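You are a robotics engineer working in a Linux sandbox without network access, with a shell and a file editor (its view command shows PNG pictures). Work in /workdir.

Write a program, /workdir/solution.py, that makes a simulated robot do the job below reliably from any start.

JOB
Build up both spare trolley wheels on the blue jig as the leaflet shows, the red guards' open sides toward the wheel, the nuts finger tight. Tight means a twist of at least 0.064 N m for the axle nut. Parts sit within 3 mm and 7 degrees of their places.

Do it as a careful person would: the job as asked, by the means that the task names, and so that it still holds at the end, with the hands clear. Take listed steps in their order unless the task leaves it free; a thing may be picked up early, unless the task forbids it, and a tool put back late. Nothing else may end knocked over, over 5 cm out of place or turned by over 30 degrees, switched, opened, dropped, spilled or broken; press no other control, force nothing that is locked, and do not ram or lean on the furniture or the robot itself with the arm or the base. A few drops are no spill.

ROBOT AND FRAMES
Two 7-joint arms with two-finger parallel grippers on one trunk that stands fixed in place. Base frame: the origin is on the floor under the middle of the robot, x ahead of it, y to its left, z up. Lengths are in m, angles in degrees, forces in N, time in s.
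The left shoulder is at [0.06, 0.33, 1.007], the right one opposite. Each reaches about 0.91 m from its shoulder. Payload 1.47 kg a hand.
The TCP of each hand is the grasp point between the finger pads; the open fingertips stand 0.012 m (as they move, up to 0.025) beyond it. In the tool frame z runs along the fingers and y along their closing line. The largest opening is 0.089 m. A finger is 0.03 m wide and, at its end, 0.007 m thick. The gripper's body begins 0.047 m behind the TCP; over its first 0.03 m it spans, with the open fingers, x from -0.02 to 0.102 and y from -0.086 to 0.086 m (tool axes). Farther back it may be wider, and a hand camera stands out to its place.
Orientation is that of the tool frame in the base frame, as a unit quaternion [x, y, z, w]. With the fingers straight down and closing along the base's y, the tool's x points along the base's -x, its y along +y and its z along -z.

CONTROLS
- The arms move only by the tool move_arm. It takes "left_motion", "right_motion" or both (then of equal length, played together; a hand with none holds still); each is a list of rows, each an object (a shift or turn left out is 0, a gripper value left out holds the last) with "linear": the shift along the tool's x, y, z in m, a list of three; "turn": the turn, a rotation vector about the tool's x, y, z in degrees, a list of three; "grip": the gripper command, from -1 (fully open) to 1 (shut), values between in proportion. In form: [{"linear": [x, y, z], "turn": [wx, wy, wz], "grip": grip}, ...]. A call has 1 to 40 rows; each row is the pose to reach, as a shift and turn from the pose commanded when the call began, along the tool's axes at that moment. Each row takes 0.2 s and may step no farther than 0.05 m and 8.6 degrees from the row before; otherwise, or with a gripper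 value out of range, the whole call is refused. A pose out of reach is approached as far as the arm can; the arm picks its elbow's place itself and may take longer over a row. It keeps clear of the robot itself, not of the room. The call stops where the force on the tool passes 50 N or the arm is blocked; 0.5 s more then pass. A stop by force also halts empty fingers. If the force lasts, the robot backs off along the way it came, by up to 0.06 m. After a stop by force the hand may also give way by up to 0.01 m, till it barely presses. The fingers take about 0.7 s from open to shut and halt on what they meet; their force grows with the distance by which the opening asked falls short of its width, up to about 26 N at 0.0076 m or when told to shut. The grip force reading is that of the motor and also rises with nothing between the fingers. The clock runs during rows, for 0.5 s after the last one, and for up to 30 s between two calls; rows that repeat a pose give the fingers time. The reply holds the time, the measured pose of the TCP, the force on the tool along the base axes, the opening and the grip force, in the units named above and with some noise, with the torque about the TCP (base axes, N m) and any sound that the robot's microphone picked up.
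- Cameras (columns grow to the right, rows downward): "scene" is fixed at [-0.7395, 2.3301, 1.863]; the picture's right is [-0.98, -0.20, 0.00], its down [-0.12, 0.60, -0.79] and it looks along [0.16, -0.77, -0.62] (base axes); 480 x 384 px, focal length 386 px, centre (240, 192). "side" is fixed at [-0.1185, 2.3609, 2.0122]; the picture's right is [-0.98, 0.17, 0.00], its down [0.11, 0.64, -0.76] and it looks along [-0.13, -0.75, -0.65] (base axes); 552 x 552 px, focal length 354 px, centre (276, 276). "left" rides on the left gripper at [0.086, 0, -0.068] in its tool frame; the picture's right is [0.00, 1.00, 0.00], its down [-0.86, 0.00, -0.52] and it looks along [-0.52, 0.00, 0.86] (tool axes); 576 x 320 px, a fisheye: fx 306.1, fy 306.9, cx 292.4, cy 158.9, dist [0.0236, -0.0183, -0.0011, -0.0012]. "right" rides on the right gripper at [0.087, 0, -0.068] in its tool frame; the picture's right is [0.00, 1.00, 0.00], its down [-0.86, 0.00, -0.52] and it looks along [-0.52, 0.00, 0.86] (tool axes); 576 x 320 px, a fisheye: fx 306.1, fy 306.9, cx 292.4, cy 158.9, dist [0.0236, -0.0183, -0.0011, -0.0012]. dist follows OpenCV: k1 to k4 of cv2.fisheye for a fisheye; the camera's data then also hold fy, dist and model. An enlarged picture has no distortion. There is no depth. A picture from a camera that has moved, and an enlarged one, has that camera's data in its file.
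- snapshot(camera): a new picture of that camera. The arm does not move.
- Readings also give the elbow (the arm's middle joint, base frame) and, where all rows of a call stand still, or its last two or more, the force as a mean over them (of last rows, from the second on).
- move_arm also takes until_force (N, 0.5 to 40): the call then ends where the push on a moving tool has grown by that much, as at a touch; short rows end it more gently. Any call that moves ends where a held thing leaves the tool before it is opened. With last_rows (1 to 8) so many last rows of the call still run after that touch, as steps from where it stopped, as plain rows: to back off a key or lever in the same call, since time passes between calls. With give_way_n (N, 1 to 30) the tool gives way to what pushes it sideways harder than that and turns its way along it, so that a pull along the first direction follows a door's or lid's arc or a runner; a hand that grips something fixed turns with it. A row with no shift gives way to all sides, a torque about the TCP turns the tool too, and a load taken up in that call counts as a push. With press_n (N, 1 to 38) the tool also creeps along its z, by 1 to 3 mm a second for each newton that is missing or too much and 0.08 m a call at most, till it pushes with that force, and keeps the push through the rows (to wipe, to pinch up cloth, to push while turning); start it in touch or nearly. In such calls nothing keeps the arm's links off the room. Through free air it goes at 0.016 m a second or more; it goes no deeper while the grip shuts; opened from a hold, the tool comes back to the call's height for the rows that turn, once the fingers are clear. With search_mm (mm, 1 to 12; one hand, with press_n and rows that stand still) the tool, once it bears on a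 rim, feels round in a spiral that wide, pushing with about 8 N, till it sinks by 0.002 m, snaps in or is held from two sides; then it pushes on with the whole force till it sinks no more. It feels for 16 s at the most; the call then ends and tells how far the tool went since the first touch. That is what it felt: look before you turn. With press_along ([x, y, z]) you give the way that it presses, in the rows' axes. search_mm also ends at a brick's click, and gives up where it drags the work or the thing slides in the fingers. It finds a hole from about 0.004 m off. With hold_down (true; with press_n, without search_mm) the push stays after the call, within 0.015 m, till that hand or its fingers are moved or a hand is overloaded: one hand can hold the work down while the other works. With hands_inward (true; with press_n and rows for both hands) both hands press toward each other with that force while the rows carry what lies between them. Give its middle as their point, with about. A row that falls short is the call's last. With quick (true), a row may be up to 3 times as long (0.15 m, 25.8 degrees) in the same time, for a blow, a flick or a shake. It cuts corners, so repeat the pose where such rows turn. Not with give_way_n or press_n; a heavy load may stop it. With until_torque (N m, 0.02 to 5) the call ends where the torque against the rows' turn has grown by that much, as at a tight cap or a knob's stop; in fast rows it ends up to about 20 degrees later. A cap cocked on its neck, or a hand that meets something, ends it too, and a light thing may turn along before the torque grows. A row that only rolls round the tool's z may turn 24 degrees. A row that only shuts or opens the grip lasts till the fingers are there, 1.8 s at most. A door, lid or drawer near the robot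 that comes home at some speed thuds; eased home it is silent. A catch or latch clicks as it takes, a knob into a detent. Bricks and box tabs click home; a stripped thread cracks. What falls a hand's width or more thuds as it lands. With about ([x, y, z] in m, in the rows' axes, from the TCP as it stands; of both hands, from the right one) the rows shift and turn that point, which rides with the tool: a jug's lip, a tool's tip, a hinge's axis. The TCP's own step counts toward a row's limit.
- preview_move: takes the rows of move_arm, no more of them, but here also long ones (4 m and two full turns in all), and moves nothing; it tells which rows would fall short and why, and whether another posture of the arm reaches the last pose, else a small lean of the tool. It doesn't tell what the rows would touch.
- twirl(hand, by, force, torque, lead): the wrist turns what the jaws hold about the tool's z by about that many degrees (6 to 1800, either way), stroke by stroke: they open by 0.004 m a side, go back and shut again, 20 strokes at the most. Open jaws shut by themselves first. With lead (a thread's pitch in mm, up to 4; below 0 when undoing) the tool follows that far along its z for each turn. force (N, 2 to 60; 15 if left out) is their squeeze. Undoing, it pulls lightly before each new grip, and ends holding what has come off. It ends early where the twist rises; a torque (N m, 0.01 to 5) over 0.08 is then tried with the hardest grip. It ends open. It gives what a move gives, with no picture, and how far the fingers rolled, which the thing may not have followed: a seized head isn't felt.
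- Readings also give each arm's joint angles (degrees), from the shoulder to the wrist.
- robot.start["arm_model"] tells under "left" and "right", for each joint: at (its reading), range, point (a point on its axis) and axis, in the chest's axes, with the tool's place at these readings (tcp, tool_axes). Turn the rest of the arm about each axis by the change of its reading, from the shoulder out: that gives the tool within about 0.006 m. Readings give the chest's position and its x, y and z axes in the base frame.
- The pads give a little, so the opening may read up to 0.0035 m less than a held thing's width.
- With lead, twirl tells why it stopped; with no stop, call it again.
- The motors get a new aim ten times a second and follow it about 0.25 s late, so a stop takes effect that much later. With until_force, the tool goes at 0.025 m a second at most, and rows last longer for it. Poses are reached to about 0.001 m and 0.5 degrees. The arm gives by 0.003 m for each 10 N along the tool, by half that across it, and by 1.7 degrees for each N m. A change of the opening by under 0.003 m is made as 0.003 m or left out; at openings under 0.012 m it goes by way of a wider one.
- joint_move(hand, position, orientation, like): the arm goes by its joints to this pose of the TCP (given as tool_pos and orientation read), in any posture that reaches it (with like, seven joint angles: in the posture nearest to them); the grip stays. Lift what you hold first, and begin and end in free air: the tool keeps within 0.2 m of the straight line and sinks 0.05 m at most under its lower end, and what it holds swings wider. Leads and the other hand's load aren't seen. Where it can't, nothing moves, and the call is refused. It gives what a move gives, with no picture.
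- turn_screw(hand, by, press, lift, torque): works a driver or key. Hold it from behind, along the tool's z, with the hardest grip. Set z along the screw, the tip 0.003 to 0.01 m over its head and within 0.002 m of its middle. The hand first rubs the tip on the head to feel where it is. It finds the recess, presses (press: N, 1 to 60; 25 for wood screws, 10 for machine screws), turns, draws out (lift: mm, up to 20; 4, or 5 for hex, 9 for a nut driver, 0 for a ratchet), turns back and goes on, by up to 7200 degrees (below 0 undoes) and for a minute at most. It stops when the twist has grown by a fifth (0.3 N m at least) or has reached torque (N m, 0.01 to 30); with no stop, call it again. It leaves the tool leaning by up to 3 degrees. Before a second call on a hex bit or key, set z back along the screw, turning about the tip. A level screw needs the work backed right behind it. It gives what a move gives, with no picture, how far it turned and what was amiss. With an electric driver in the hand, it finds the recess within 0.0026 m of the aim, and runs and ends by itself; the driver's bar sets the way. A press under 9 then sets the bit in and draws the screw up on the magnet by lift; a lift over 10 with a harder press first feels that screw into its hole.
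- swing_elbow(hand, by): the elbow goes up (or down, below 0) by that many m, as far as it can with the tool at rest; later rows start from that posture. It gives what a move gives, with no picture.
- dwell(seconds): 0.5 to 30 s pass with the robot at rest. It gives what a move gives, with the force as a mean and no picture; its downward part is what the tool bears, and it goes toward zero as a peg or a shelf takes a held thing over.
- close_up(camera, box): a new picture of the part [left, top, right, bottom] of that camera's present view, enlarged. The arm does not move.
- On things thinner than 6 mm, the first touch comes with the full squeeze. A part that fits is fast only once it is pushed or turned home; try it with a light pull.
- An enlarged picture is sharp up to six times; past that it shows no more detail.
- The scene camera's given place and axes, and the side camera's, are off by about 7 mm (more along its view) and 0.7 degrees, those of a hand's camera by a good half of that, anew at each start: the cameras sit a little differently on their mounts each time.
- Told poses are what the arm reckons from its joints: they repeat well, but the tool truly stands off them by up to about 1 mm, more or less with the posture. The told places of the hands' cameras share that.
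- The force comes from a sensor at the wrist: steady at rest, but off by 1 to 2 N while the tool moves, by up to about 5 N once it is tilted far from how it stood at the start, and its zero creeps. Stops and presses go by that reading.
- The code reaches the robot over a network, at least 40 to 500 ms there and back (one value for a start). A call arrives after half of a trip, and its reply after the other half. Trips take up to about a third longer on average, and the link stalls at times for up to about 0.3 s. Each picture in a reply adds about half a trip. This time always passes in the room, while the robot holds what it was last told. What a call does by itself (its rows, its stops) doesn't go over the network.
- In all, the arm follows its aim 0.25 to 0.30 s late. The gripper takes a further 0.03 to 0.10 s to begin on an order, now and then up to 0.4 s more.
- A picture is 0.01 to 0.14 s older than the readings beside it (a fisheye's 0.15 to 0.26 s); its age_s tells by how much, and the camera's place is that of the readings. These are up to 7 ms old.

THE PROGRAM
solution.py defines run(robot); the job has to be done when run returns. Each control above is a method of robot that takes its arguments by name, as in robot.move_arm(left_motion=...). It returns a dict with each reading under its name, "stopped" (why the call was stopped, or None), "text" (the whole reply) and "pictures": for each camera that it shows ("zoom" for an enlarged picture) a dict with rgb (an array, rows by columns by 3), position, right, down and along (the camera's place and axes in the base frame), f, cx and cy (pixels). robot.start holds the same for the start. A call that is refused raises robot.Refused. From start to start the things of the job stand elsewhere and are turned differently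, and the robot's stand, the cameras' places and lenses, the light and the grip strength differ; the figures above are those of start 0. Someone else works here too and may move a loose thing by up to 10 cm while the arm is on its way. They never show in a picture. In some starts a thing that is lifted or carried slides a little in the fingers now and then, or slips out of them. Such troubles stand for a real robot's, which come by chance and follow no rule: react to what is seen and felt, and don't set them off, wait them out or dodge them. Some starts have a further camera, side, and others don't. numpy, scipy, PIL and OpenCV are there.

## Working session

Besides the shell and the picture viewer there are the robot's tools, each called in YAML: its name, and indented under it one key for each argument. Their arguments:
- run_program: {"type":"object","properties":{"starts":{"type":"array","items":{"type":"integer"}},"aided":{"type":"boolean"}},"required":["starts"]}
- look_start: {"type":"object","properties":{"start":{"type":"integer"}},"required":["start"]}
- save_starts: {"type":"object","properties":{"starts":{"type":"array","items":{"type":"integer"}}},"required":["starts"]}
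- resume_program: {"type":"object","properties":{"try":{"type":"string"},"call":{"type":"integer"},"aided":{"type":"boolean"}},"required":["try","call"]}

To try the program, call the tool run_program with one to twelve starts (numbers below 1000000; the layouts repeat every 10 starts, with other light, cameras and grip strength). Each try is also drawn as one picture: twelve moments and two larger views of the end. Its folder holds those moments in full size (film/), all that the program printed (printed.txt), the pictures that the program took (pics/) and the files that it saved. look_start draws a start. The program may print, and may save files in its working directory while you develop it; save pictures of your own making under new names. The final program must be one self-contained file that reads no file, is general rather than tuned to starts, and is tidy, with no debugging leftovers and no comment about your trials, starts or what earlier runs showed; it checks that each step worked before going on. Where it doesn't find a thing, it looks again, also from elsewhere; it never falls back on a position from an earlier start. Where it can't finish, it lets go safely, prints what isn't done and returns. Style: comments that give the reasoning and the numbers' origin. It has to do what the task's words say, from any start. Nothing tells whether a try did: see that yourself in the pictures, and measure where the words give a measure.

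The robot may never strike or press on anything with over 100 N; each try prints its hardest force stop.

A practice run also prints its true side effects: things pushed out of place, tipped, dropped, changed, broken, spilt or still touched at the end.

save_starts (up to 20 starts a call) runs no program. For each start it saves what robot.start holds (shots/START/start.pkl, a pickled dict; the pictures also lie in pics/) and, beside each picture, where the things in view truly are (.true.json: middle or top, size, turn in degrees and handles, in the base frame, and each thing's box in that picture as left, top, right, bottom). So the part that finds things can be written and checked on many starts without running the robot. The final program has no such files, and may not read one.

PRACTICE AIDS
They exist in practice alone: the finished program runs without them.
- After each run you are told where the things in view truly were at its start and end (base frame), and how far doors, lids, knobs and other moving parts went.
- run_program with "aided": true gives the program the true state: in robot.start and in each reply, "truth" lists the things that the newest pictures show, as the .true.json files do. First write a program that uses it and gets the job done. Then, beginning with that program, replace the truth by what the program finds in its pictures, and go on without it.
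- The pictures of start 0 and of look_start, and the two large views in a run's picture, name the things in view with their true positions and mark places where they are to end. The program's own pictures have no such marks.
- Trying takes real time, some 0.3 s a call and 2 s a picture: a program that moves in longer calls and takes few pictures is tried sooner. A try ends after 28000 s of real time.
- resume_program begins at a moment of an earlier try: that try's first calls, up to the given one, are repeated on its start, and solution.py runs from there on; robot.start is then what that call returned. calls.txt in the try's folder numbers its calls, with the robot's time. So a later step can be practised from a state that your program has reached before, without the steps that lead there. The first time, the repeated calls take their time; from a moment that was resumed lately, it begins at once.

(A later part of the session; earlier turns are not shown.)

```bash
cd /workdir; cat src/f_grasp.py src/g_job.py | head -c 29500
```

```text
# ---------------------------------------------------------------- taking and carrying

# The leaflet's steps.  Lengths: the width that is gripped; how far below the part's top the fingertips go; its seat
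# over the bolt's foot; and how far over that it may be let go, where the fingers can't follow it down.
Step = collections.namedtuple("Step", "name shape width depth seat fall")
STEPS = [Step(name, shape, *np.array(lengths) * MM) for name, shape, *lengths in (
    ("bolt", BOLT, 8, 19, 0, 0.5),
    ("lower guard", GUARD_UP, 51.5, 7.5, 5, 20),
    ("lower bearing", BEARING, 22, 5, 8, 24),
    ("spacer", SPACER, 12.4, 7.5, 15, 22),
    ("wheel", WHEEL, 29, 6.5, 8, 8),  # by its hub: the tyre is wider than the jaws open
    ("upper bearing", BEARING, 22, 4.5, 25, 10),
    ("upper guard", GUARD_DOWN, 51.5, 7, 26, 7.5),
    ("nut", NUT, 13, 4.5, 35.3, 5))]
SOCKET_DEPTH = 0.0042
PLAY = 0.009  # the fingers pass a part with half of this to spare on each side
DIP = 1.5 * MM  # a leaning finger's corner goes this much lower than the point that it grips with
LYING = 55  # degrees of tilt from which a part counts as lying on its side
LOW = 0.033  # a part is carried this high over the bench: just over the others on their pegs

# The hand's pose on the part, and where that takes the part's foot with which axes of the hand.
Grasp = collections.namedtuple("Grasp", "arm place axes goal goal_axes onto_jig")


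def bolt_foot(socket):
    return socket.top - UP * SOCKET_DEPTH


def grip_places(step, part, axes):
    """Places of the TCP at which a hand with these axes has the part between its pads, the firmest first."""
    def on_axis(share):
        return part.top - part.axes[:, 2] * share * step.depth

    if part.tilt > LYING:  # the fingers' lower corners have to get under its widest line
        corner = finger_corner(step.width) * [np.sign(axes[2, 0]) or 1, 1, 1]
        return [on_axis(share) - way_out(axes) * under * MM - axes @ corner
                for under in (5, 4, 3, 2.2) for share in (0.75, 1.2, 0.4)]
    slope = axes[:, 0] @ part.axes[:, 2]
    edge = finger_corner(step.width) * [np.sign(slope) * max(0, 1 - DIP / 0.015 / max(abs(slope), 1e-3)), 1, 1]
    return [on_axis(share) - axes @ edge for share in (1, 0.8)]


class Handler(Bench):
    """Takes parts and carries them."""

    def __init__(self, robot):
        super().__init__(robot)
        self.held = None  # the part in the hand: arm, step, and its pose in the tool frame
        self.stray = None  # the place of a part that fell, or is not as it was seen
        self.missed = []  # the hand's axes in the grasps that failed in this step

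    # -- planning

    def clearance(self, step, place, axes, but=None):
        """How much lower the hand could be, shut on the part or opened."""
        points = np.vstack([hand_points(step.width + play) for play in (MM, PLAY)]) @ axes.T + place
        return min(self.headroom(points, but=but), (points[:, 2] - self.ground.under(points)).min())

    def can_take(self, arm, step, part, place, axes):
        points, rim = hand_points(step.width + PLAY) @ axes.T + place, part.hull[:24]
        sunk = max(0, (self.ground.under(rim) - rim[:, 2]).min())  # then the map or the first look is wrong
        way_in = points + way_out(axes) * np.arange(0, 0.04, 0.004)[:, None, None]
        return ((points[:, 2] - self.ground.under(points)).min() > -sunk and self.off_wall(arm, place, axes, points) > 0
                and all(self.headroom(stage, but=part) > 0 for stage in way_in[::4]) and not part.contains(way_in).any())

    def goals(self, step, part, socket):
        """Where to take a part, with the hand's leans to it that suit and the height that it may be let go from.

        If no one grasp gets it onto the jig, it is stood in a handier place, or first laid there lengthwise."""
        shape, spot = step.shape, self.free_spot(step.shape)
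        # A nut is turned about the tool's axis, and under a steep lean a bolt tips in the fingers as it goes in.
        leans = range(1, 5) if shape is NUT else range(0, 46 if shape is BOLT else 63, 2)
        yield Fit(shape, bolt_foot(socket) + UP * step.seat, socket.axes), leans, step.fall, True
        yield Fit(shape, spot), range(-40, 63, 2), 0.003 if shape is BOLT else 0.013, False
        if part.tilt > LYING:  # to stand it up, the wrist has to be on its top's side: best toward the robot
            turn = rot_z(180 - np.degrees(np.arctan2(part.axes[1, 2], part.axes[0, 2])))
            lying = part.moved(spot - at_height(part.middle, part.hull[:, 2].min()), turn)
            yield lying, [*range(-150, -29, 4), *range(30, 151, 4)], 0.003, False

    def ways(self, step, part, leans, like):
        """Arms and axes to take a part with, the least awkward first; failed closing directions come late."""
        ways, spins = [], range(0, 360, 5)
        if step.shape is NUT:  # by its flats; lying on one of them, by its corners
            spins = range(0, 360, 30) if part.tilt > LYING else range(30, 360, 60)
        for spin, lean in itertools.product(spins, leans):
            axes = part.axes @ hand_axes(spin, lean)
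            cost = sum(40 * (abs(axes[:, 1] @ tried[:, 1]) > 0.9) + 40 * alike(axes, tried) for tried in self.missed)
            ways += [(cost + arm.awkwardness(part.middle, axes), arm, axes) for arm in self.arms
                     if like is None or arm is like.arm and alike(axes, like.axes)]
        return [(arm, axes) for cost, arm, axes in sorted(ways, key=lambda way: way[0]) if cost < np.inf]

    def end_axes(self, arm, goal, held, turn, onto_jig):
        """The hand's axes that have a held part at its goal, turned by so much from the plainest ones."""
        axes = goal.axes @ held.axes.T
        if goal.tilt > LYING:
            return rot_z(turn) @ axes
        if onto_jig and held.shape is NUT:  # one degree of lean gives the reach to the farther socket
            return hand_axes(arm.heading_to(goal.place) + turn, 1)
        swing = arm.heading_to(goal.place) + turn - arm.heading_of(goal.place, axes)
        if onto_jig and held.shape is BOLT:  # its head fits the socket six ways
            swing -= wrap(swing, 60)
        return rot_z(swing) @ axes

    def plan(self, step, part, socket, like=None):
        """The first grasp that the arm can reach at both ends, with the hand clear of everything else."""
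        for goal, leans, fall, onto_jig in self.goals(step, part, socket):
            spare = 0.002 if onto_jig and step.shape is NUT else 0.01
            for arm, axes in self.ways(step, part, leans, like):
                for place in grip_places(step, part, axes):
                    if arm.spare_reach(place, axes) < 0.01 or not self.can_take(arm, step, part, place, axes):
                        continue
                    held = part.into(place, axes)
                    for turn in (0, 30, -30, 60, -60, 90, -90)[:3 if onto_jig else None]:
                        end_axes = self.end_axes(arm, goal, held, turn, onto_jig)
                        end = goal.middle - end_axes @ held.middle
                        if (arm.spare_reach(end, end_axes) > spare and arm.awkwardness(end, end_axes) < np.inf
                                and self.clearance(step, end, end_axes, part) > -fall):
                            print('   plan', arm.side, 'turn %.0f lean %.0f awk %.0f; end turn %.0f lean %.0f' % (arm.heading_of(place, axes) - arm.heading_to(place), np.degrees(np.arcsin(axes[2, 0])), arm.awkwardness(place, axes), arm.heading_of(end, end_axes) - arm.heading_to(end), np.degrees(np.arcsin(end_axes[2, 0]))), 'jig' if onto_jig else 'lie' if goal.tilt > LYING else 'stand', (held.place * 1000).round(1))  # DEV
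                            return Grasp(arm, place, axes, end + end_axes @ held.place, end_axes, onto_jig)
        raise Trouble("there is no way to take it")

    # -- taking

    def cruise(self):
        """A height of the TCP at which the fingers pass over everything."""
        return max(CRUISE, *(thing.hull[:, 2].max() + 0.048 for thing in self.loose + self.fixed))

    def inspect(self, step, part, grasp):
        """Bring the open hand over a part that the sweep found, and measure it from two places on the way."""
        arm, axes, size = grasp.arm, grasp.axes, step.shape.size / 2
        over = grasp.place + UP * (step.depth + 0.012)
        aside = over + UP * 0.028 - 0.035 * forward(axes)
        aside += UP * max(0, 0.008 - self.clearance(step, aside, axes))
        arm.travel(aside, axes, self.cruise(), grip=grip_for(step.width + PLAY))
        first = arm.close_view(part.middle, size + 0.016)
        seen = locate(first, variants(part, range(-9, 16, 3), (-10, 0, 10), part.middle - first.place), 0.014,
                      (0.02, 0.004, 0))
        dbg(first, [seen], 'first')  # DEV
        if seen.support > LIKELY:
            over += seen.place - part.place
            arm.go((at_height(over, arm.aim[2]), axes), (over, axes))
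            second = arm.close_view(seen.middle, size + 0.008)
            seen = locate(second, variants(seen, range(-4, 5, 2), along=seen.middle - first.place), 0.003,
                          (0.005, 0.004, 0))
            dbg(second, [seen], 'second')  # DEV
            if seen.support > LIKELY:
                return refine([first, second], seen, (0.003, 0.003, 0))
        self.mistaken.append(part)
        raise Trouble("it is not as it was seen")

    def take(self, step, part, socket, measured):
        """Close the fingers on a part.  Until that has worked, it counts as astray."""
        self.stray = part.middle
        grasp = self.plan(step, part, socket)
        arm = self.make_way_for(grasp.arm)
        arm.rest()
        if not measured:
            part = self.inspect(step, part, grasp)
            dbg(None, [part], 'both', False)  # DEV
            grasp = self.plan(step, part, socket, grasp)
        self.missed.append(grasp.axes)
        lowest = (hand_points(step.width + PLAY) @ grasp.axes[2]).min() + grasp.place[2]
        over = grasp.place + way_out(grasp.axes) * (part.hull[:, 2].max() + 0.003 - lowest) / way_out(grasp.axes)[2]
        height = max(self.cruise(), over[2]) if measured else arm.aim[2]
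        arm.travel(over, grasp.axes, height, grip=grip_for(step.width + PLAY), rest=0)
        arm.go((grasp.place, grasp.axes), step=2.5 * MM, rest=0, until_force=6)
        if np.linalg.norm(arm.place - grasp.place) > 2.5 * MM:
            raise Trouble("the fingers met something on their way down")
        arm.shut()
        if not -0.0035 < arm.opening - step.width < 0.0025:
            arm.set_fingers(step.width + PLAY)
            self.mistaken.append(part)
            raise Trouble("the fingers did not close on it")
        held = part.into(arm.place, arm.axes)
        self.held, self.stray = (arm, step, held.moved(np.array([0, -held.middle[1], 0]))), None
        self.missed.pop()
        if not measured and part.place[2] > self.ground.level + BOARD + 0.001:
            self.fixed.append(Fit(peg_for(step.shape), at_height(part.place, self.ground.level + BOARD)))
        return grasp

    # -- carrying

    def in_hand(self):
        """Look at the held part, which may have slid, and return its pose in the tool frame."""
        arm, step, held = self.held
        if arm.opening < step.width - 0.0035:
            raise Slipped("it slipped out of the fingers")
        guess = held.out_of(arm.place, arm.axes)
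        view = arm.close_view(guess.middle, step.shape.size / 2 + 0.01)
        fit = locate(view, [guess], 0.003, (0.002, 0.0007, 2))
        dbg(view, [fit], 'held')  # DEV
        if fit.support < SURE:
            tilted = [guess.moved(turn=rot(arm.axes[:, 1] * np.radians(tilt))) for tilt in range(-30, 31, 6)]
            guesses = [raised for guess in tilted for raised in variants(guess, range(-12, 7, 3))]
            slid = locate(view, guesses, 0.01, (0.005, 0.002, 4))
            dbg(view, [slid], 'held_wide')  # DEV
            fit = slid if slid.support > SURE else fit
        if fit.support > LIKELY:
            print('   slid', ((fit.middle - guess.middle) @ arm.axes * 1000).round(2), Rotation.from_matrix(arm.axes.T @ fit.axes @ guess.axes.T @ arm.axes).as_rotvec(degrees=True).round(1))  # DEV
            self.held = arm, step, fit.into(arm.place, arm.axes)
        return self.held[2]

    def carry(self, foot, axes, **options):
        """Take the held part's foot to this place at 0.1 m/s, low and by a safe route, 8 mm over all on the way."""
        arm, step, held = self.held
        goal, load = foot - axes @ held.place, np.vstack([hand_points(step.width), held.hull, held.carry(held.shape.filling)])
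        way = self.route(arm, arm.aim + arm.aim_axes @ held.middle, goal + axes @ held.middle, step.shape.radius)
        swing = Rotation.from_matrix(axes @ arm.aim_axes.T).magnitude()
        count = int(max(len(way) / 1.5, np.degrees(swing) / 7)) + 1
        way = np.stack([np.interp(np.linspace(0, len(way) - 1, count + 1), range(len(way)), x) for x in way.T], 1)
        places, turns = [], arm.turns_to(goal, axes, count)
        for spot, turned in zip(way, turns):
            points = load @ turned.T
            place = at_height(spot - turned @ held.middle, self.ground.level + LOW - points[:, 2].min())
            place[1] -= min(0, self.off_wall(arm, place, turned, points + place))
            place -= unit(at_height(place - arm.shoulder, 0)) * max(0, 0.005 - arm.spare_reach(place + UP * 0.04, turned))
            places.append(place + UP * max(0, 0.008 - self.headroom(points + place, 0.01)))
        places = np.array(places)
        places[:, 2] = ndimage.maximum_filter1d(places[:, 2], 3)
        try:
            arm.go(*zip(places, turns), (at_height(goal, max(goal[2], places[-1, 2])), axes), (goal, axes),
                   step=0.022, far=True, **options)
        except Slipped:  # the arm stops some 30 mm farther on
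            self.stray = way[max(0, apart(places, arm.place).argmin() - 2)]
            raise

    def lift(self):
        """Draw the held part off its peg, the bolt or the socket; a move aside before that would drag them."""
        arm, step, held = self.held
        sunk = -self.headroom(held.out_of(arm.aim, arm.aim_axes).carry(step.shape.filling), 0.002)
        if arm.shift(way_out(arm.aim_axes) * max(0.014, sunk + 0.008), step=0.005, rest=0, until_force=15):
            raise Trouble("it does not come off")

    def let_go(self):
        arm, step, held = self.held
        self.held = None
        arm.set_fingers(step.width + PLAY)
        return held.out_of(arm.place, arm.axes)

    def put_down(self, foot, axes):
        """Lower the part onto the bench until it or a finger touches; it is the first choice from then on."""
        arm = self.held[0]
        self.carry(foot + UP * 0.022, axes, rest=0)
        arm.lower(0.034, 4)
        part = self.let_go()
        self.loose.append(part.moved(UP * (self.ground.level - part.hull[:, 2].min())))
        self.loose[-1].support = 1.0
        arm.rise(self.cruise())

# ---------------------------------------------------------------- the job

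TWIST = 0.1  # N m: half as much again as the 0.064 that the job asks for
THREAD = 1.25  # mm, the pitch of M8
SHORT = 0.068  # so far short of the bolt, the camera looks almost straight down on it, past even a wheel


class Job(Handler):
    def __init__(self, robot):
        super().__init__(robot)
        self.robot = robot
        self.sockets = {}
        self.to_do = [(step, side) for step in STEPS for side in ("left", "right")]
        self.lost = {}  # where a part of each shape last went astray

    def find_jig(self):
        """Both sockets, each as the arm on its side finds it in calibrating its camera there."""
        def pair():
            """They stand 0.13 m apart.  Wheels are sought as well, since a hub alone may pass for a socket."""
            return next((sorted(two, key=lambda socket: -socket.place[1])
                         for two in itertools.combinations(self.found(SOCKET), 2)
                         if abs(apart(two[0].place, two[1].place) - 0.13) < 0.012), None)

        while self.search([WHEEL, SOCKET], np.array([0.62, -0.06, BENCH]), pair):
            sockets = {}
            for arm, socket in zip(self.arms, pair()):
                try:
                    sockets[arm.side] = self.make_way_for(arm).calibrate(socket)
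                except Trouble:
                    print('RES false socket', socket.place)  # DEV
                    self.loose.remove(socket)
                    self.mistaken.append(socket)
                    arm.mount_error = np.zeros(6)
                    arm.rest()
            if len(sockets) == 2:
                return sockets
        raise Fatal("the jig was not found")

    def prepare(self):
        """Find the jig, bring both arms' heights to agree on it, and look the bench over."""
        for arm in self.arms:
            arm.rest(first_move=True)
        sockets = self.find_jig()
        for arm in self.arms:
            arm.bias = UP * (sockets[arm.side].top[2] - np.mean([socket.top[2] for socket in sockets.values()]))
            arm.restart_aim()
            self.sockets[arm.side] = sockets[arm.side].moved(-arm.bias)
        self.loose, self.fixed, self.mistaken = [], list(self.sockets.values()), []
        self.ground = Ground(self.fixed)
        for _ in self.sweep(PARTS, np.array([0.6, -0.5, BENCH])):
            pass
        for part in self.loose: print('   loose', NAMES[part.shape], (part.place * 1000).round(), round(part.support, 2))  # DEV
        dbg_ground(self)  # DEV

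    def find(self, step, socket):
        """A part for this step, and whether its pose is exact.  One gone astray comes first: it may be in the way."""
        shape, wanted = step.shape, {step.shape for step, _ in self.to_do}
        if self.stray is not None:
            self.lost[shape], self.stray = self.stray, None
            if part := self.hunt(shape, self.lost[shape], TILE):
                return part, True
        near = self.lost.get(shape, socket.place)
        while self.search([shape for shape in PARTS if shape in wanted], near, lambda: self.found(shape)):
            rough = self.found(shape)[0]
            self.loose.remove(rough)
            if rough.tilt < LYING:
                return rough, False
            if part := self.hunt(shape, rough.middle, 0):
                return part, True
            self.mistaken.append(rough)
        if part := self.hunt(shape, near, 1.0):
            return part, True
        raise Fatal("it was not found")

    # -- fitting

    def find_axis(self, arm, step, socket):
        """The place of the bolt's foot, and the socket's turn, as this arm sees them from where it is.

        The jig is not fixed to the bench: the socket, with all that is on it, is kept up to date by this."""
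        guess = socket if step.shape is BOLT else Fit(BOLT_END, bolt_foot(socket))
        for reach, least in ((0.004, LIKELY), (0.02, SURE)):
            view = arm.close_view(guess.top, guess.shape.radius + reach + 0.002)
            fit = locate(view, [guess], reach, (reach, 0.0003, 0))
            dbg(view, [fit], 'axis')  # DEV
            if fit.support > least:
                shift = at_height(fit.place - socket.place, 0)
                for thing in [thing for thing in self.fixed if apart(thing.place, socket.place) < MM]:
                    thing.place = thing.place + shift
                return bolt_foot(socket), fit.yaw
        raise Trouble("its place on the jig can't be seen")

    def square_up(self, axes):
        """The axes nearest to these in which the held part stands upright."""
        part = self.held[2].out_of(0.0, axes)
        return axes if part.tilt < 2 else rot(unit(np.cross(part.axes[:, 2], UP)) * np.radians(part.tilt)) @ axes

    def bring_over(self, socket, axes):
        """Bring the held part 4 mm over its place, by the look of both; returns the place of the bolt's foot."""
        arm, step, _ = self.held
        mouth = SOCKET_DEPTH if step.shape is BOLT else BOLT.height
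        self.carry(bolt_foot(socket) + UP * (mouth + 0.009) - SHORT * forward(axes), axes)
        foot, yaw = self.find_axis(arm, step, socket)
        held = self.in_hand()
        if step.shape is not NUT:
            axes = self.square_up(axes)
        elif held.out_of(0.0, axes).tilt > 7:
            raise Trouble("it is askew in the fingers")
        if step.shape is BOLT:
            axes = rot_z(wrap(yaw - held.out_of(0.0, axes).yaw, 60)) @ axes
        place = foot + UP * mouth - axes @ held.place
        arm.go((at_height(arm.aim, place[2] + 0.009), axes), (place + UP * 0.009, axes), (place + UP * 0.004, axes),
               step=0.02, rest=1)
        print('   off', ((arm.place + arm.axes @ held.place - foot) * 1000).round(2))  # DEV
        if apart(arm.place, place) > 2 * MM:
            raise Trouble("the arm fell short")
        return foot

    def slide_on(self, socket, axes):
        """Lower the held part onto its place as far as the fingers can go along; True if it went."""
        arm, step, _ = self.held
        foot = self.bring_over(socket, axes)

        def proud():
            return (arm.place + arm.axes @ self.held[2].place - foot)[2] - step.seat

        def to_go():
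            return min(proud(), self.clearance(step, arm.place, arm.axes))

        def is_on():
            return to_go() < 1.5 * MM or proud() < step.fall

        for push in (lambda: arm.lower(to_go(), 6), lambda: arm.lower(to_go(), 12), lambda: is_on() or arm.feel_in()):
            if to_go() > 1.2 * MM and push() and not is_on():
                self.in_hand()  # it may have slid in the fingers as it was stopped
            print('   off', ((arm.place + arm.axes @ self.held[2].place - foot) * 1000).round(2), 'to go', round(to_go() * 1000, 1))  # DEV
        if is_on():
            return True
        self.lift()
        return False

    def grip_nut(self, arm, place, axes):
        """Shut the fingers on the nut; returns the twist that the wrist read while they were open."""
        arm.go((place, axes), grip=grip_for(NUT.size + PLAY))
        zero = arm.read("torque")[2]
        arm.shut()
        if arm.opening < NUT.size - 0.0035:
            raise Trouble("it fell off the bolt")
        return zero

    def tighten(self, arm):
        """Start the held nut on the thread and run it down, some 1600 degrees, until it bears TWIST.

        Between twirls the hand goes back to the bolt's axis and feels for the guard, to grip the nut's full height."""
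        self.stray = arm.place  # from now on it may have caught the thread, and must not be lifted
        if not arm.lower(0.012, 3, 0.7 * MM):
            raise Trouble("it does not meet the bolt")
        axis, axes = arm.place, arm.axes
        arm.twirl(300, THREAD)
        for _ in range(6):
            arm.go((at_height(axis, arm.aim[2] + MM), axes), grip=grip_for(NUT.size + PLAY))
            if not arm.lower(0.014, 3):
                raise Trouble("the guard under it can't be felt")
            low = at_height(axis, arm.place[2] + 1.3 * MM)
            arm.shift(UP * 0.004, rest=1)
            self.grip_nut(arm, low, axes)
            if arm.twirl(720, 0.1):
                zero = self.grip_nut(arm, low, arm.aim_axes)
                for _ in range(10):  # on a tight nut, each such step adds some 0.02 N m
                    arm.go((arm.aim, arm.aim_axes @ rot_z(1.5)))
                    print('   twist', arm.read("torque")[2] - zero)  # DEV
                    if arm.read("torque")[2] - zero >= TWIST:
                        return
                arm.set_fingers(NUT.size + PLAY)
        raise Trouble("it does not get tight")

    # -- checking

    def proud_by(self, arm, step, socket):
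        """How far the part is seen to stand over its seat, from two places; None if it can't be made out.

        Such heights are off by a millimetre or so, but alike for the bolt's tip, which serves as a gauge."""
        foot, axes = bolt_foot(socket), hand_axes(arm.heading_to(socket.place), arm.least_lean(socket.top))
        part, gauge = Fit(step.shape, foot + UP * step.seat, socket.axes), Fit(BOLT_END, foot)
        if step.shape is BOLT:  # its head is sunk out of sight
            part, gauge = gauge, socket
        arm.rise(CRUISE)
        views = []
        for back in (0.0, 0.057):
            arm.travel(at_height(foot, CRUISE) - back * forward(axes), axes, grip=-1)
            views.append(arm.close_view(foot + UP * 0.025, max(step.shape.radius + 0.014, 0.032)))

        def rise_of(guess, rises):
            pairs = [[locate(view, variants(guess, [rise], range(0, 60, 10)), 0.002, (0.002, 0.002, 1)) for view in views]
                     for rise in rises]
            fits = max(pairs, key=lambda pair: min(fit.support for fit in pair))
            place, miss = crossing(views, [fit.top for fit in fits])
            for view, fit in zip(views, fits): dbg(view, [fit], 'seat')  # DEV
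            print('   seat', NAMES[guess.shape], ((place - guess.top) * 1000).round(2), round(miss * 1000, 2), [round(f.support, 2) for f in fits])  # DEV
            return (place - guess.top)[2] if min(fit.support for fit in fits) > LIKELY and miss < 1.5 * MM else None

        error = 0.0 if step.shape is NUT else rise_of(gauge, [0]) or 0.0
        for view in views:
            view.blind += self.shanks()
        rise = rise_of(part, (0, 3, 6, 10))
        return None if rise is None else rise - error

    def press(self, step, socket):
        """Push a part home with a finger on either side of the bolt; returns how far it is felt to stand over its seat."""
        arm, opening = self.make_way_for(self.right), 0.011
        axes = hand_axes(arm.heading_to(socket.place), 1)
        over = UP * (BOLT.height + 0.006) - axes[:, 2] * finger_length(opening)
        arm.travel(bolt_foot(socket) + over - SHORT * forward(axes), axes, grip=grip_for(opening))
        foot, _ = self.find_axis(arm, step, socket)
        arm.go((foot + over, axes))
        top = step.seat + (0.003 if step.shape is GUARD_UP else step.shape.height)  # that guard's boss
        arm.lower(BOLT.height + 0.012 - top, 12)
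        proud = (arm.place + arm.axes @ finger_corner(opening) - foot)[2] - top
        print('RES press', step.name, round(proud * 1000, 1), arm.read('force'))  # DEV
        arm.rise(CRUISE)
        return proud

    def seated(self, arm, step, socket):
        """Whether the part is in its place, by sight or else by touch.  A bearing often needs that push."""
        proud = self.proud_by(arm, step, socket)
        if step.shape is BOLT:
            return proud is not None and abs(proud) < 2.5 * MM
        if step.shape in (SPACER, NUT):  # too narrow to press on, but the fingers have felt them go on
            return proud is None or proud < 3 * MM
        # Without the part, the fingers would come down at least 3 mm lower.
        return proud is not None and abs(proud) < 0.9 * MM or -2.2 * MM < self.press(step, socket) < 1.5 * MM

    # -- the steps

    def attempt(self, step, socket):
        """One go at a step; True if it is done, False if the part has only got to a better place."""
        part, measured = self.find(step, socket)
        on_axis = apart(part.middle, socket.place) < 3 * MM and part.tilt < 20
        if on_axis and step.shape is not NUT and self.seated(self.make_way_for(self.right), step, socket):
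            return True
        grasp = self.take(step, part, socket, measured)
        arm = grasp.arm
        # A nut on the bolt may have caught the thread, and would lift the whole stack.
        if not (on_axis and step.shape is NUT):
            self.lift()
            if not grasp.onto_jig:
                self.put_down(grasp.goal, grasp.goal_axes)
                return False
            if step.shape is NUT:
                self.bring_over(socket, grasp.goal_axes)
            elif not any(self.slide_on(socket, grasp.goal_axes) for _ in range(3)):
                raise Trouble("it does not go on")
        if step.shape is NUT:
            self.tighten(arm)
        self.let_go()
        self.stray = socket.place
        if not any(self.seated(arm, step, socket) for _ in range(2)):
            # What has gone onto the bolt can't be anywhere else, and a second one must not go on top.
            raise (Trouble if step.shape in (BOLT, NUT) else Fatal)("it is not in its place")
        self.stray = None
        return True

    def recover(self, trouble):
        """Empty the hand and raise it over whatever may have fallen, so that the step can begin anew."""
        if self.held and self.stray is None and not isinstance(trouble, Slipped):
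            arm, step, _ = self.held
            spot, axes = self.free_spot(step.shape), self.square_up(arm.aim_axes)
            with contextlib.suppress(Trouble):
                self.lift()
                self.put_down(spot, rot_z(arm.heading_to(spot) - arm.heading_of(spot, axes)) @ axes)
        if self.held:
            part = self.let_go()
            self.stray = part.middle if self.stray is None else self.stray
        for arm in self.arms:
            if not arm.at_rest:
                arm.rise(self.ground.level + 0.16)

    def build(self):
        while self.to_do:
            step, side = self.to_do[0]
            dbg_save(self)  # DEV
            self.missed, troubles = [], []
            f
```

```bash
cd /workdir; cat src/f_grasp.py src/g_job.py | tail -c +29501
```

```text
or _ in range(10):
                print('STEP', step.name, side)  # DEV
                try:
                    if self.attempt(step, self.sockets[side]):
                        break
                except Fatal:
                    raise
                except Trouble as trouble:
                    print('RES trouble', step.name, side, trouble, self.robot.n)  # DEV
                    troubles.append(str(trouble))
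                    self.recover(trouble)
            else:
                raise Fatal("; ".join(dict.fromkeys(troubles)))
            self.fixed.append(Fit(step.shape, bolt_foot(self.sockets[side]) + UP * step.seat, self.sockets[side].axes))
            self.to_do.pop(0)
            if all(later.shape is not step.shape for later, _ in self.to_do):  # further finds of it were false
                self.loose = [part for part in self.loose if part.shape is not step.shape]


def run(robot):
    job = Job(robot)
    try:
        job.prepare()
        job.build()
        print("Done: both wheels are built up and their nuts are tight.")
    except Trouble as trouble:
        print(f"Not done: {', '.join(f'{side} {step.name}' for step, side in job.to_do)}.  At the first: {trouble}.")
        with contextlib.suppress(Trouble):
            job.recover(trouble)
    for arm in job.arms:
        with contextlib.suppress(Trouble):
            arm.rest()
```

```bash
cd /workdir; cat src/d_arm.py src/c_shapes.py
```

```text
# ---------------------------------------------------------------- the arms

CRUISE = BENCH + 0.11  # with the TCP this high the fingers pass 20 mm over a bolt in the jig


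class Trouble(Exception):
    """A step did not go as planned."""


class Fatal(Trouble):
    """Trying again would not help."""


class Slipped(Trouble):
    """The held part is gone from the fingers."""


def hand_axes(heading, lean):
    """Fingers down, their tips leaning by lean toward heading; the camera is on that side.

    So the wrist is in the middle of its range, and a leaning hand has its camera on top."""
    return rot_z(heading) @ rot([0, -np.radians(lean), 0]) @ np.diag([1.0, -1.0, -1.0])


def forward(axes):
    """The level direction from the hand's fingers to its camera."""
    return unit(np.array([-axes[1, 1], axes[0, 1], 0.0]))


def way_out(axes):
    """The steepest direction along the finger pads: the hand comes and goes that way."""
    return unit(UP - axes[:, 1] * axes[2, 1])


def finger_length(opening):
    """How far the fingertips stand beyond the TCP: they swing on 55 mm links (fitted to touches)."""
    return np.sqrt(0.055 ** 2 - (opening / 2 - 0.009) ** 2) - 0.0298


def finger_corner(opening):
    """The fingertips' rear corner in the tool frame (they are 30 mm wide): a leaning hand's lowest point."""
    return np.array([-0.015, 0.0, finger_length(opening)])


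def grip_for(opening):
    return float(np.clip(1 - (opening + 0.0008) / 0.045, -1, 1))


@functools.lru_cache
def hand_points(opening):
    """Points on the hand's outside in the tool frame, read off pictures of one hand taken by the other.

    The fingers are given 0.7 mm all round for the errors of sight and of the arm."""
    pad, tip, wide = opening / 2, finger_length(opening) + 0.0007, np.linspace(-1, 1, 11)
    knuckle = np.linspace([0, pad + 0.018, tip - 0.042], [0, 0.052 + 0.39 * opening, -0.042], 6)
    half = np.vstack([grid(0.0157 * wide, pad + np.array([-0.0007, 0.0035, 0.0077]), tip - np.arange(0, 0.04, 0.004)),
                      grid([-0.008, 0, 0.008], [pad + 0.013], tip - np.arange(0.012, 0.04, 0.005)),
                      knuckle + [0.007, 0, 0], knuckle - [0.007, 0, 0],
                      grid(0.027 * wide, np.linspace(0, 0.05, 7), [-0.037]),  # body
                      grid([-0.036, 0.036], [0, 0.025, 0.05], [-0.08, -0.11, -0.14, -0.17]),
                      grid([-0.059], [0, 0.01, 0.02], [-0.074, -0.087, -0.1, -0.113]),  # box on its back
                      grid([0.07, 0.09, 0.107], [0, 0.015], [-0.062, -0.08, -0.098])])  # camera
    return np.vstack([half, half * [1, -1, 1]])


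class Arm:
    """One arm with its camera.  It keeps track of the commanded pose, which rows start from."""

    def __init__(self, robot, side):
        self.robot, self.side, self.reply = robot, side, robot.start
        self.outward = 1 if side == "left" else -1  # the sign of y on this arm's side
        self.chest, self.model = np.array(robot.start["chest position"]), robot.start["arm_model"][side]
        self.shoulder = self.chest + self.model["point"][0]
        self.wall = 0.0  # the y of the wall on the right, as far as the map has shown it yet
        self.bias = np.zeros(3)  # how much higher this arm tells things than both arms do on average
        self.lens = robot.start["pictures"][side]
        place, axes = self.told_camera(self.lens)
        self.mount = self.axes.T @ (place - self.place), self.axes.T @ axes
        self.mount_error = np.zeros(6)  # shift and turn of the true camera, in the told one's axes
        self.blue = 0.0
        self.at_rest = False
        self.restart_aim()

    def read(self, name):
        return np.array(self.reply[f"{self.side}_{name}"])

    @property
    def place(self):
        return self.read("tool_pos") - self.bias

    @property
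    def axes(self):
        return Rotation.from_quat(self.read("orientation")).as_matrix()

    @property
    def opening(self):
        return float(self.read("opening"))

    def heading_to(self, point):
        return float(np.degrees(np.arctan2(point[1] - self.shoulder[1], point[0] - self.shoulder[0])))

    def heading_of(self, place, axes, turned=None):
        """The hand's heading, counted so that it stays within the wrist's range: near that of the arm + turned."""
        ahead, middle = forward(axes), self.heading_to(place) + (45 * self.outward if turned is None else turned)
        return middle + wrap(np.degrees(np.arctan2(ahead[1], ahead[0])) - middle)

    def awkwardness(self, place, axes):
        """A cost, roughly in degrees of lean; infinite where the camera or the hand's back would be lower than
        the fingers.  Turning inward swings the elbow out, toward the wall, so that goes less far."""
        lean = np.degrees(np.arctan2(axes[:, 2] @ forward(axes), -axes[2, 2]))
        aside = np.degrees(np.arcsin(min(abs(axes[2, 1]), 1.0)))
        turn = (self.heading_of(place, axes) - self.heading_to(place)) * self.outward
        if aside > 25 or not -41 < lean < 63 or not -60 <= turn <= 150:
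            return np.inf
        return max(lean, -2 * lean) + 2 * aside + 0.1 * abs(turn) + 0.3 * max(turn - 60, 0)

    def wrist(self, place, axes):
        """The wrist's middle: by arm_model 0.247 m behind the TCP and 0.076 m off the tool's axis."""
        behind = place - 0.247 * axes[:, 2]
        inward = self.shoulder - behind
        return behind + 0.076 * unit(inward - axes[:, 2] * (inward @ axes[:, 2]))

    def spare_reach(self, place, axes):
        """How far the elbow is from straight; upper arm and forearm span 0.649 m."""
        return 0.649 - np.linalg.norm(self.wrist(place, axes) - self.shoulder)

    def least_lean(self, point):
        """The lean that the hand needs to have its TCP at point."""
        return next((lean for lean in range(3, 60)
                     if self.spare_reach(point, hand_axes(self.heading_to(point), lean)) > 0.008), 60)

    def posture(self, joints):
        """By arm_model, at these joint angles: the TCP, the tool's axes, the elbow and the Jacobian."""
        turn, shift, points, hinges = np.eye(3), self.chest, [], []
        for point, hinge, angle in zip(self.model["point"], unit(np.array(self.model["axis"])), joints - self.model["at"]):
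            points.append(turn @ point + shift)
            hinges.append(turn @ hinge)
            turn = turn @ rot(hinge * np.radians(angle))
            shift = points[-1] - turn @ point
        tcp = turn @ self.model["tcp"] + shift
        jacobian = np.hstack([np.cross(hinges, tcp - points), hinges]).T
        return tcp, turn @ np.transpose(self.model["tool_axes"]), points[3], jacobian

    def follow(self, joints, poses):
        """The joint angles at each of these poses: the arm's readings show that it changes them the least it can."""
        for place, axes in poses:
            for _ in range(3):
                tcp, now, _, jacobian = self.posture(joints)
                miss = np.r_[place - tcp, Rotation.from_matrix(axes @ now.T).as_rotvec()]
                joints = joints + np.degrees(jacobian.T @ np.linalg.solve(jacobian @ jacobian.T + 1e-4 * np.eye(6), miss))
            yield joints

    # -- moving

    def tuck_elbow(self, poses):
        """Swing the elbow first, if along these poses it would come near the wall.

        The forearm touches the wall when the elbow is 0.147 m from it.  In steps of 20 degrees of the
        joints, the tool stays within some 3 mm."""
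        def room(joints):
            return min(self.posture(later)[2][1] for later in self.follow(joints, poses)) - wall

        steps, wall = [self.read("joint angles")], min(self.wall, self.shoulder[1] - 0.17)  # the robot stands clear
        while room(steps[-1]) < 0.163 and len(steps) < 8:
            idle = np.linalg.svd(self.posture(steps[-1])[3])[2][-1]  # the change of the joints that moves no tool
            swung = max((next(self.follow(steps[-1] + swing * idle, [(self.aim, self.aim_axes)])) for swing in (-20, 20)),
                        key=room)
            if room(swung) < room(steps[-1]) + MM:
                break
            steps.append(swung)
        if room(steps[-1]) < 0.153:
            raise Trouble("the elbow would meet the wall")
        for joints in steps[1:]:
            self.joint_move(self.aim, self.aim_axes, joints)
        if len(steps) > 1: print('RES tuck', len(steps) - 1, self.robot.n)  # DEV

    def call(self, control, **arguments):
        try:
            self.reply = control(**arguments)
        except self.robot.Refused as refusal:
            raise Trouble(f"the {self.side} arm can't make that move") from refusal

    def joint_move(self, place, axes, like):
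        self.call(self.robot.joint_move, hand=self.side, position=(place + self.bias).tolist(),
                  orientation=Rotation.from_matrix(axes).as_quat().tolist(), like=list(map(float, like)))
        self.aim, self.aim_axes = place, axes
        self.mind_stop()

    def mind_stop(self, expected=False):
        """Whether the last call was stopped; raises unless that was by a touch that was asked for."""
        stop = self.reply["stopped"] or ""
        if stop or np.linalg.norm(self.place - self.aim) > 3 * MM:
            self.restart_aim()
        if "left the tool" in stop:
            raise Slipped("it slipped out of the fingers")
        if stop and not expected:
            raise Trouble(f"the {self.side} arm met something")
        return bool(stop)

    def restart_aim(self):
        self.aim, self.aim_axes, self.aim_count = self.place, self.axes, 1

    def play(self, poses, grip=None, **options):
        """Run through poses, a row each; True if a touch that was asked for ended it."""
        self.at_rest = False
        for first in range(0, len(poses), 40):
            part = poses[first:first + 40]
            rows = [{"linear": (self.aim_axes.T @ (place - self.aim)).tolist(),
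                     "turn": Rotation.from_matrix(self.aim_axes.T @ axes).as_rotvec(degrees=True).tolist(),
                     **({} if grip is None else {"grip": grip})} for place, axes in part]
            self.call(self.robot.move_arm, **{self.side + "_motion": rows}, **options)
            self.aim, self.aim_axes = part[-1]
            if self.mind_stop(expected=bool(options)):
                return True
            # Each pose is reached with a chance error of some 0.3 mm: average these out of the aim.
            self.aim_count = min(self.aim_count + 1, 6)
            self.aim = self.aim + (self.place - self.aim) / self.aim_count
            turn = Rotation.from_matrix(self.axes @ self.aim_axes.T).as_rotvec()
            self.aim_axes = rot(turn / self.aim_count) @ self.aim_axes
        return False

    def turns_to(self, goal, goal_axes, count):
        """Axes in count steps from the present ones to those at a goal, the way round that the wrist can go."""
        turned = self.outward * self.read("joint angles")[6]
        swing = self.heading_of(goal, goal_axes) - self.heading_of(self.aim, self.aim_axes, turned)
        tilt = Rotation.from_matrix(rot_z(-swing) @ goal_axes @ self.aim_axes.T).as_rotvec()
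        return [rot_z(swing * share) @ rot(tilt * share) @ self.aim_axes for share in np.linspace(0, 1, count + 1)]

    def go(self, *targets, step=0.03, rest=2, far=False, **options):
        """Straight lines through targets (place, axes); rest rows let the arm and its camera settle."""
        poses, (place, axes) = [], (self.aim, self.aim_axes)
        for goal, goal_axes in targets:
            turn = Rotation.from_matrix(goal_axes @ axes.T).as_rotvec()
            count = int(max(np.linalg.norm(goal - place) / step, np.degrees(np.linalg.norm(turn)) / 8)) + 1
            poses += [(place + (goal - place) * k / count, rot(turn * k / count) @ axes) for k in range(1, count + 1)]
            place, axes = goal, goal_axes
        if far and self.side == "right":
            self.tuck_elbow(poses)
        return self.play(poses + poses[-1:] * rest, **options)

    def shift(self, by, **options):
        return self.go((self.aim + by, self.aim_axes), **options)

    def travel(self, place, axes, height=CRUISE, **options):
        """Up to height (of the TCP), across, and down to the pose."""
        way = np.linspace(at_height(self.aim, max(self.aim[2], height)), at_height(place, max(place[2], height)), 3)
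        poses = list(zip(way, self.turns_to(place, axes, 2)))[int(self.aim[2] >= height):]
        self.go(*poses, *[(place, axes)] * int(place[2] < height), far=True, **options)
        if np.linalg.norm(self.place - place) > 5 * MM:
            raise Trouble(f"the {self.side} arm fell short")

    def lower(self, depth, force, step=1.2 * MM):
        """Straight down until a touch; True if there was one.  The arm goes on for 0.25 s after it, so
        at 6 mm/s and its stiffness of 3.3 N/mm the push grows by 5 N more at most."""
        return self.shift(-UP * depth, step=step, rest=0, until_force=force)

    def feel_in(self):
        """Feel round for the hole with a light push straight down."""
        print('RES search')  # DEV
        self.play([(self.aim, self.aim_axes)] * 2, press_n=8, search_mm=3, press_along=(-UP @ self.aim_axes).tolist())
        self.restart_aim()
        return True

    def twirl(self, by, lead):
        """True if the twist rose to 0.08 N m; for more, twirl grips so hard that it tips the stack."""
        self.call(self.robot.twirl, hand=self.side, by=by, force=15, torque=0.08, lead=lead)
        self.restart_aim()
        return "torque asked for" in self.reply["text"]

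    def rise(self, height):
        if self.aim[2] < height - 2 * MM:
            self.go((at_height(self.aim, height), self.aim_axes), rest=0)

    def set_fingers(self, opening):
        self.play([(self.aim, self.aim_axes)] * 2, grip=grip_for(opening))

    def shut(self):
        self.play([(self.aim, self.aim_axes)] * 3, grip=1)

    def rest(self, first_move=False):
        """To the rest pose, high and to the arm's own side, in a posture with the elbow swung inward.

        That keeps the forearm off the wall; along rows the elbow wanders, so it is set anew here."""
        place, axes = at_height(self.shoulder + [0.5, 0, 0], 1.02), hand_axes(0, 0)
        if self.at_rest:
            return
        if not first_move:
            self.rise(CRUISE)
            with contextlib.suppress(Trouble):
                self.travel(place, axes, rest=0)
        self.joint_move(place, axes, np.array([-25, 5, 20, 110, 0, 70, -5]) * self.outward ** np.arange(1, 8))
        self.at_rest = True

    # -- looking

    def told_camera(self, picture):
        u, _, v = np.linalg.svd(np.array([picture["right"], picture["down"], picture["along"]], float).T)
        return picture["position"] - self.bias, u @ v

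    def finger_boxes(self):
        """The fingers as boxes, with 1 mm to spare: 7 mm thick at the end, 12 mm from 20 mm behind it."""
        boxes, tip = [], finger_length(self.opening)
        for sign, (back, thick) in itertools.product((-1, 1), ((0.0, 0.007), (0.02, 0.012))):
            middle = [0, sign * (self.opening + thick + MM) / 2, tip - back - 0.04]
            boxes.append((self.place + self.axes @ middle, self.axes, np.array([0.016, thick / 2 + MM, 0.041])))
        return boxes

    def view_of(self, picture, told=None):
        place, axes = told or self.told_camera(picture)
        shift, turn = self.mount_error[:3], rot(self.mount_error[3:])
        return View(picture, place + axes @ shift, axes @ turn, self.finger_boxes(), self.blue)

    def wide_view(self):
        return self.view_of(self.robot.snapshot(camera=self.side)["pictures"][self.side])

    def close_picture(self, point, radius):
        """An enlarged picture of what lies within radius of point; 96 px is the sixfold one."""
        view = self.view_of(self.lens, (self.place + self.axes @ self.mount[0], self.axes @ self.mount[1]))
        size = np.array(view.rgb.shape[1::-1])
        half = int(np.clip(radius / np.linalg.norm(point - view.place) * view.focal[0], 48, size.min() / 2))
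        u, v = np.clip(view.project(point), half, size - half).astype(int).tolist()
        return self.robot.close_up(camera=self.side, box=[u - half, v - half, u + half, v + half])["pictures"]["zoom"]

    def close_view(self, point, radius):
        return self.view_of(self.close_picture(point, radius))

    def feel_height(self, point, opening):
        """Touch a level surface at point with the fingers' corners, until two touches agree."""
        axes = hand_axes(self.heading_to(point), self.least_lean(point + UP * 0.025 + 0.015 * unit(point - self.shoulder)))
        self.go((point + UP * 0.02 - axes @ finger_corner(opening), axes), grip=grip_for(opening))
        heights = []
        while len(heights) < 5 and self.lower(0.042, 4):
            heights.append((self.place + self.axes @ finger_corner(self.opening))[2])
            self.shift(UP * 3 * MM, rest=1)
            if len(heights) > 1 and abs(heights[-1] - heights[-2]) < 0.4 * MM:
                return np.mean(heights[-2:])
        raise Trouble("the jig could not be felt")

    def calibrate(self, socket):
        """Find how the camera really sits, and return the socket's true place.

        Shifted views of the socket give the camera's turn, turned views its offset from the tool's axis.
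        No view can tell its offset along that axis, so a touch on the socket's top settles that."""
        heading, sights = self.heading_to(socket.place), []

        def misses(x, height):
            gaps = [(c + a @ (x[:3] + rot(x[3:6]) @ q) - x[6:], a @ unit(q)) for c, a, q in sights]
            # A fit is good to 0.15 mm across the line of sight, and a fifth as good along it.
            return np.concatenate([(gap - 0.8 * ray * (ray @ gap)) / (0.15 * MM) for gap, ray in gaps]
                                  + [x[:3] / 0.005, x[3:6] / 0.007, [(x[8] - height) / (0.1 * MM)]])

        def solve(height):
            x = least_squares(misses, np.r_[self.mount_error, socket.top], x_scale=MM, args=(height,)).x
            self.mount_error = x[:6]
            print('calib', (x * 1000).round(2), (misses(x, height)[:-7] * 0.15).round(2)) if len(sights) > 5 else 0  # DEV
            return socket.moved(x[6:] - socket.top)

        if self.least_lean(socket.top + UP * 0.025) > 20:
            raise Trouble("the jig is out of reach")
        for turn, back, aside, above in ((0, 40, 0, 140), (0, 55, 0, 55), (0, 35, 35, 50), (0, 35, -35, 50),
                                         (50, 30, 0, 50), (100, 30, 0, 50), (150, 30, 0, 50)):
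            self.go((socket.top + rot_z(heading) @ [-back, aside, above] * MM,
                     hand_axes(heading + turn * self.outward, 0)), grip=-1)
            picture = self.close_picture(socket.top, 0.03)
            view = self.view_of(picture)
            rises = range(-6, 7, 2) if sights else range(-18, 19, 3)
            fit = locate(view, variants(socket, rises, along=socket.top - view.place), 0.016, (0.02, 0.02, 0))
            dbg(view, [fit], 'cal')  # DEV
            if fit.support > LIKELY:
                sights.append((*self.told_camera(picture), view.axes.T @ (fit.top - view.place)))
                socket = solve(fit.top[2])
        if len(sights) < 5:
            raise Trouble(f"the {self.side} camera could not be calibrated")
        self.go((self.aim, hand_axes(heading + 75 * self.outward, 0)), rest=0)
        return solve(self.feel_height(socket.top, 0.02))

# ---------------------------------------------------------------- the parts
# Sizes in mm, measured in enlarged pictures from several sides (M8 bolt, 608 bearing).

def turned_over(body, height):
    return [(c[0], height - c[1]) + tuple(c[2:]) for c in reversed(body)]


_GUARD = [(4.2, 0.6), (4.8, 0), (25, 0), (26, 1), (26, 9), (23.75, 9), (23.75, 2), (7, 2), (7, 3), (4.8, 3),
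          (4.2, 2.4)]
_WHEEL_TOP = [(45, 19.5), (42, 24, "plain"), (35, 24), (32, 24), (32, 15), (14.5, 15), (14.5, 24), (12.15, 24),
              (11.2, 23), (11.2, 17), (7.3, 17), (6.5, 16.2)]
_TIP = [(4, 39.9), (3, 42.2), (0, 42.2)]
RED, BRASS = (-np.inf, -0.6), (-np.inf, -1.0)

BOLT = Shape([(0, 0), (6.5, 0, "hex"), (6.5, 4.9, "hex"), (0, 4.9)], [(0, 4.9), (4, 4.9, "plain"), (4, 28)] + _TIP)
BOLT_END = Shape([(0, 35.5), (4, 35.5, "plain")] + _TIP)
GUARD_UP = Shape(_GUARD, hues=RED)
GUARD_DOWN = Shape(turned_over(_GUARD, 9), hues=RED)
BEARING = Shape([(4.2, 0, "plain"), (11, 0, "plain"), (11, 6.5), (10.5, 7), (9.9, 7), (9.4, 6.5), (6.2, 6.5),
                 (5.7, 7), (4.7, 7), (4.2, 6.5)])
SPACER = Shape([(4.2, 0, "plain"), (6.2, 0.3), (6.2, 9.5), (5.7, 10), (4.7, 10), (4.2, 9.4)], hues=BRASS)
NUT = Shape([(4.25, 0, "plain"), (6.5, 0, "hex"), (6.5, 6.4, "hex"), (4.25, 6.4)])
WHEEL = Shape([(6.5, 0, "plain"), (42, 0, "plain"), (45, 4.5)] + _WHEEL_TOP)
SOCKET = Shape([(0, 0), (15.93, 0, "plain"), (15.93, 9.5), (15.43, 10), (6.7, 10, "hex"), (6.7, 5, "plain"), (0, 5)])
PARTS = WHEEL, GUARD_UP, GUARD_DOWN, BEARING, BOLT, SPACER, NUT


@functools.lru_cache
def peg_for(shape):
    """A board's peg: a shoulder a little narrower than its part, and a pin."""
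    shoulder = min(0.85 * shape.radius / MM, 20)
    return Shape([(0, 0), (shoulder, 0), (shoulder, 8), (3, 8), (3, 14), (0, 14)])


@functools.lru_cache
def bolt_stencil(yaw):
    """Weights, on a 0.5 mm grid, that compare the grey stripe of a lying bolt with the 4 mm round it.

    The stripe is 8.4 mm wide at the head, 5.8 mm along the shank and 4.2 mm along the thread."""
    along, across, _ = (grid(*[np.arange(-26, 26.1, 0.5)] * 2, [0]) @ rot_z(yaw)).T
    outside = np.maximum(abs(across) - np.interp(along, [-16.2, -16, 6.9, 7.1], [4.2, 2.9, 2.9, 2.1]), abs(along) - 21)
    stripe = np.clip(0.5 - 2 * outside, 0, 1)
    halo = (outside < 4) - stripe
    return (stripe / stripe.sum() - halo / halo.sum()).reshape(105, 105).astype(np.float32)


def grey_stripe(view, spot, reach):
    """The best match for a bolt that lies at spot's height within reach of it.

    Its sides mirror the bench and show no edges; its top mirrors the room, as a grey stripe."""
    steps = np.arange(-reach - 0.026, reach + 0.026, 0.5 * MM)
    points = spot + grid(steps, steps, [0]).reshape(len(steps), -1, 3)
    hue = view.hue(points)
    hue -= np.maximum(ndimage.grey_closing(hue, 24), 0)  # the jig, and the bench in the shade, are bluer
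    grey = np.where(view.shows(points), np.interp(hue, [-0.65, -0.45, -0.19, -0.06], [0, 1, 1, 0]), 0.5)
    scores = np.array([cv2.filter2D(np.float32(grey), -1, bolt_stencil(yaw))[52:-52, 52:-52] for yaw in range(0, 360, 4)])
    k, row, column = np.unravel_index(scores.argmax(), scores.shape)
    fit = Fit(BOLT, points[row + 52, column + 52] - UP * BOLT.height / 2, evidence=np.inf)
    fit.support = scores.max() - 0.1  # a bolt scores some 0.8, and the rim of a large grey thing up to 0.5
    # It rests on a flat of its head and on its tip, which is 4 degrees lower.
    return fit.moved(turn=rot_z(4 * k) @ rot([0, np.radians(94), 0]))
```

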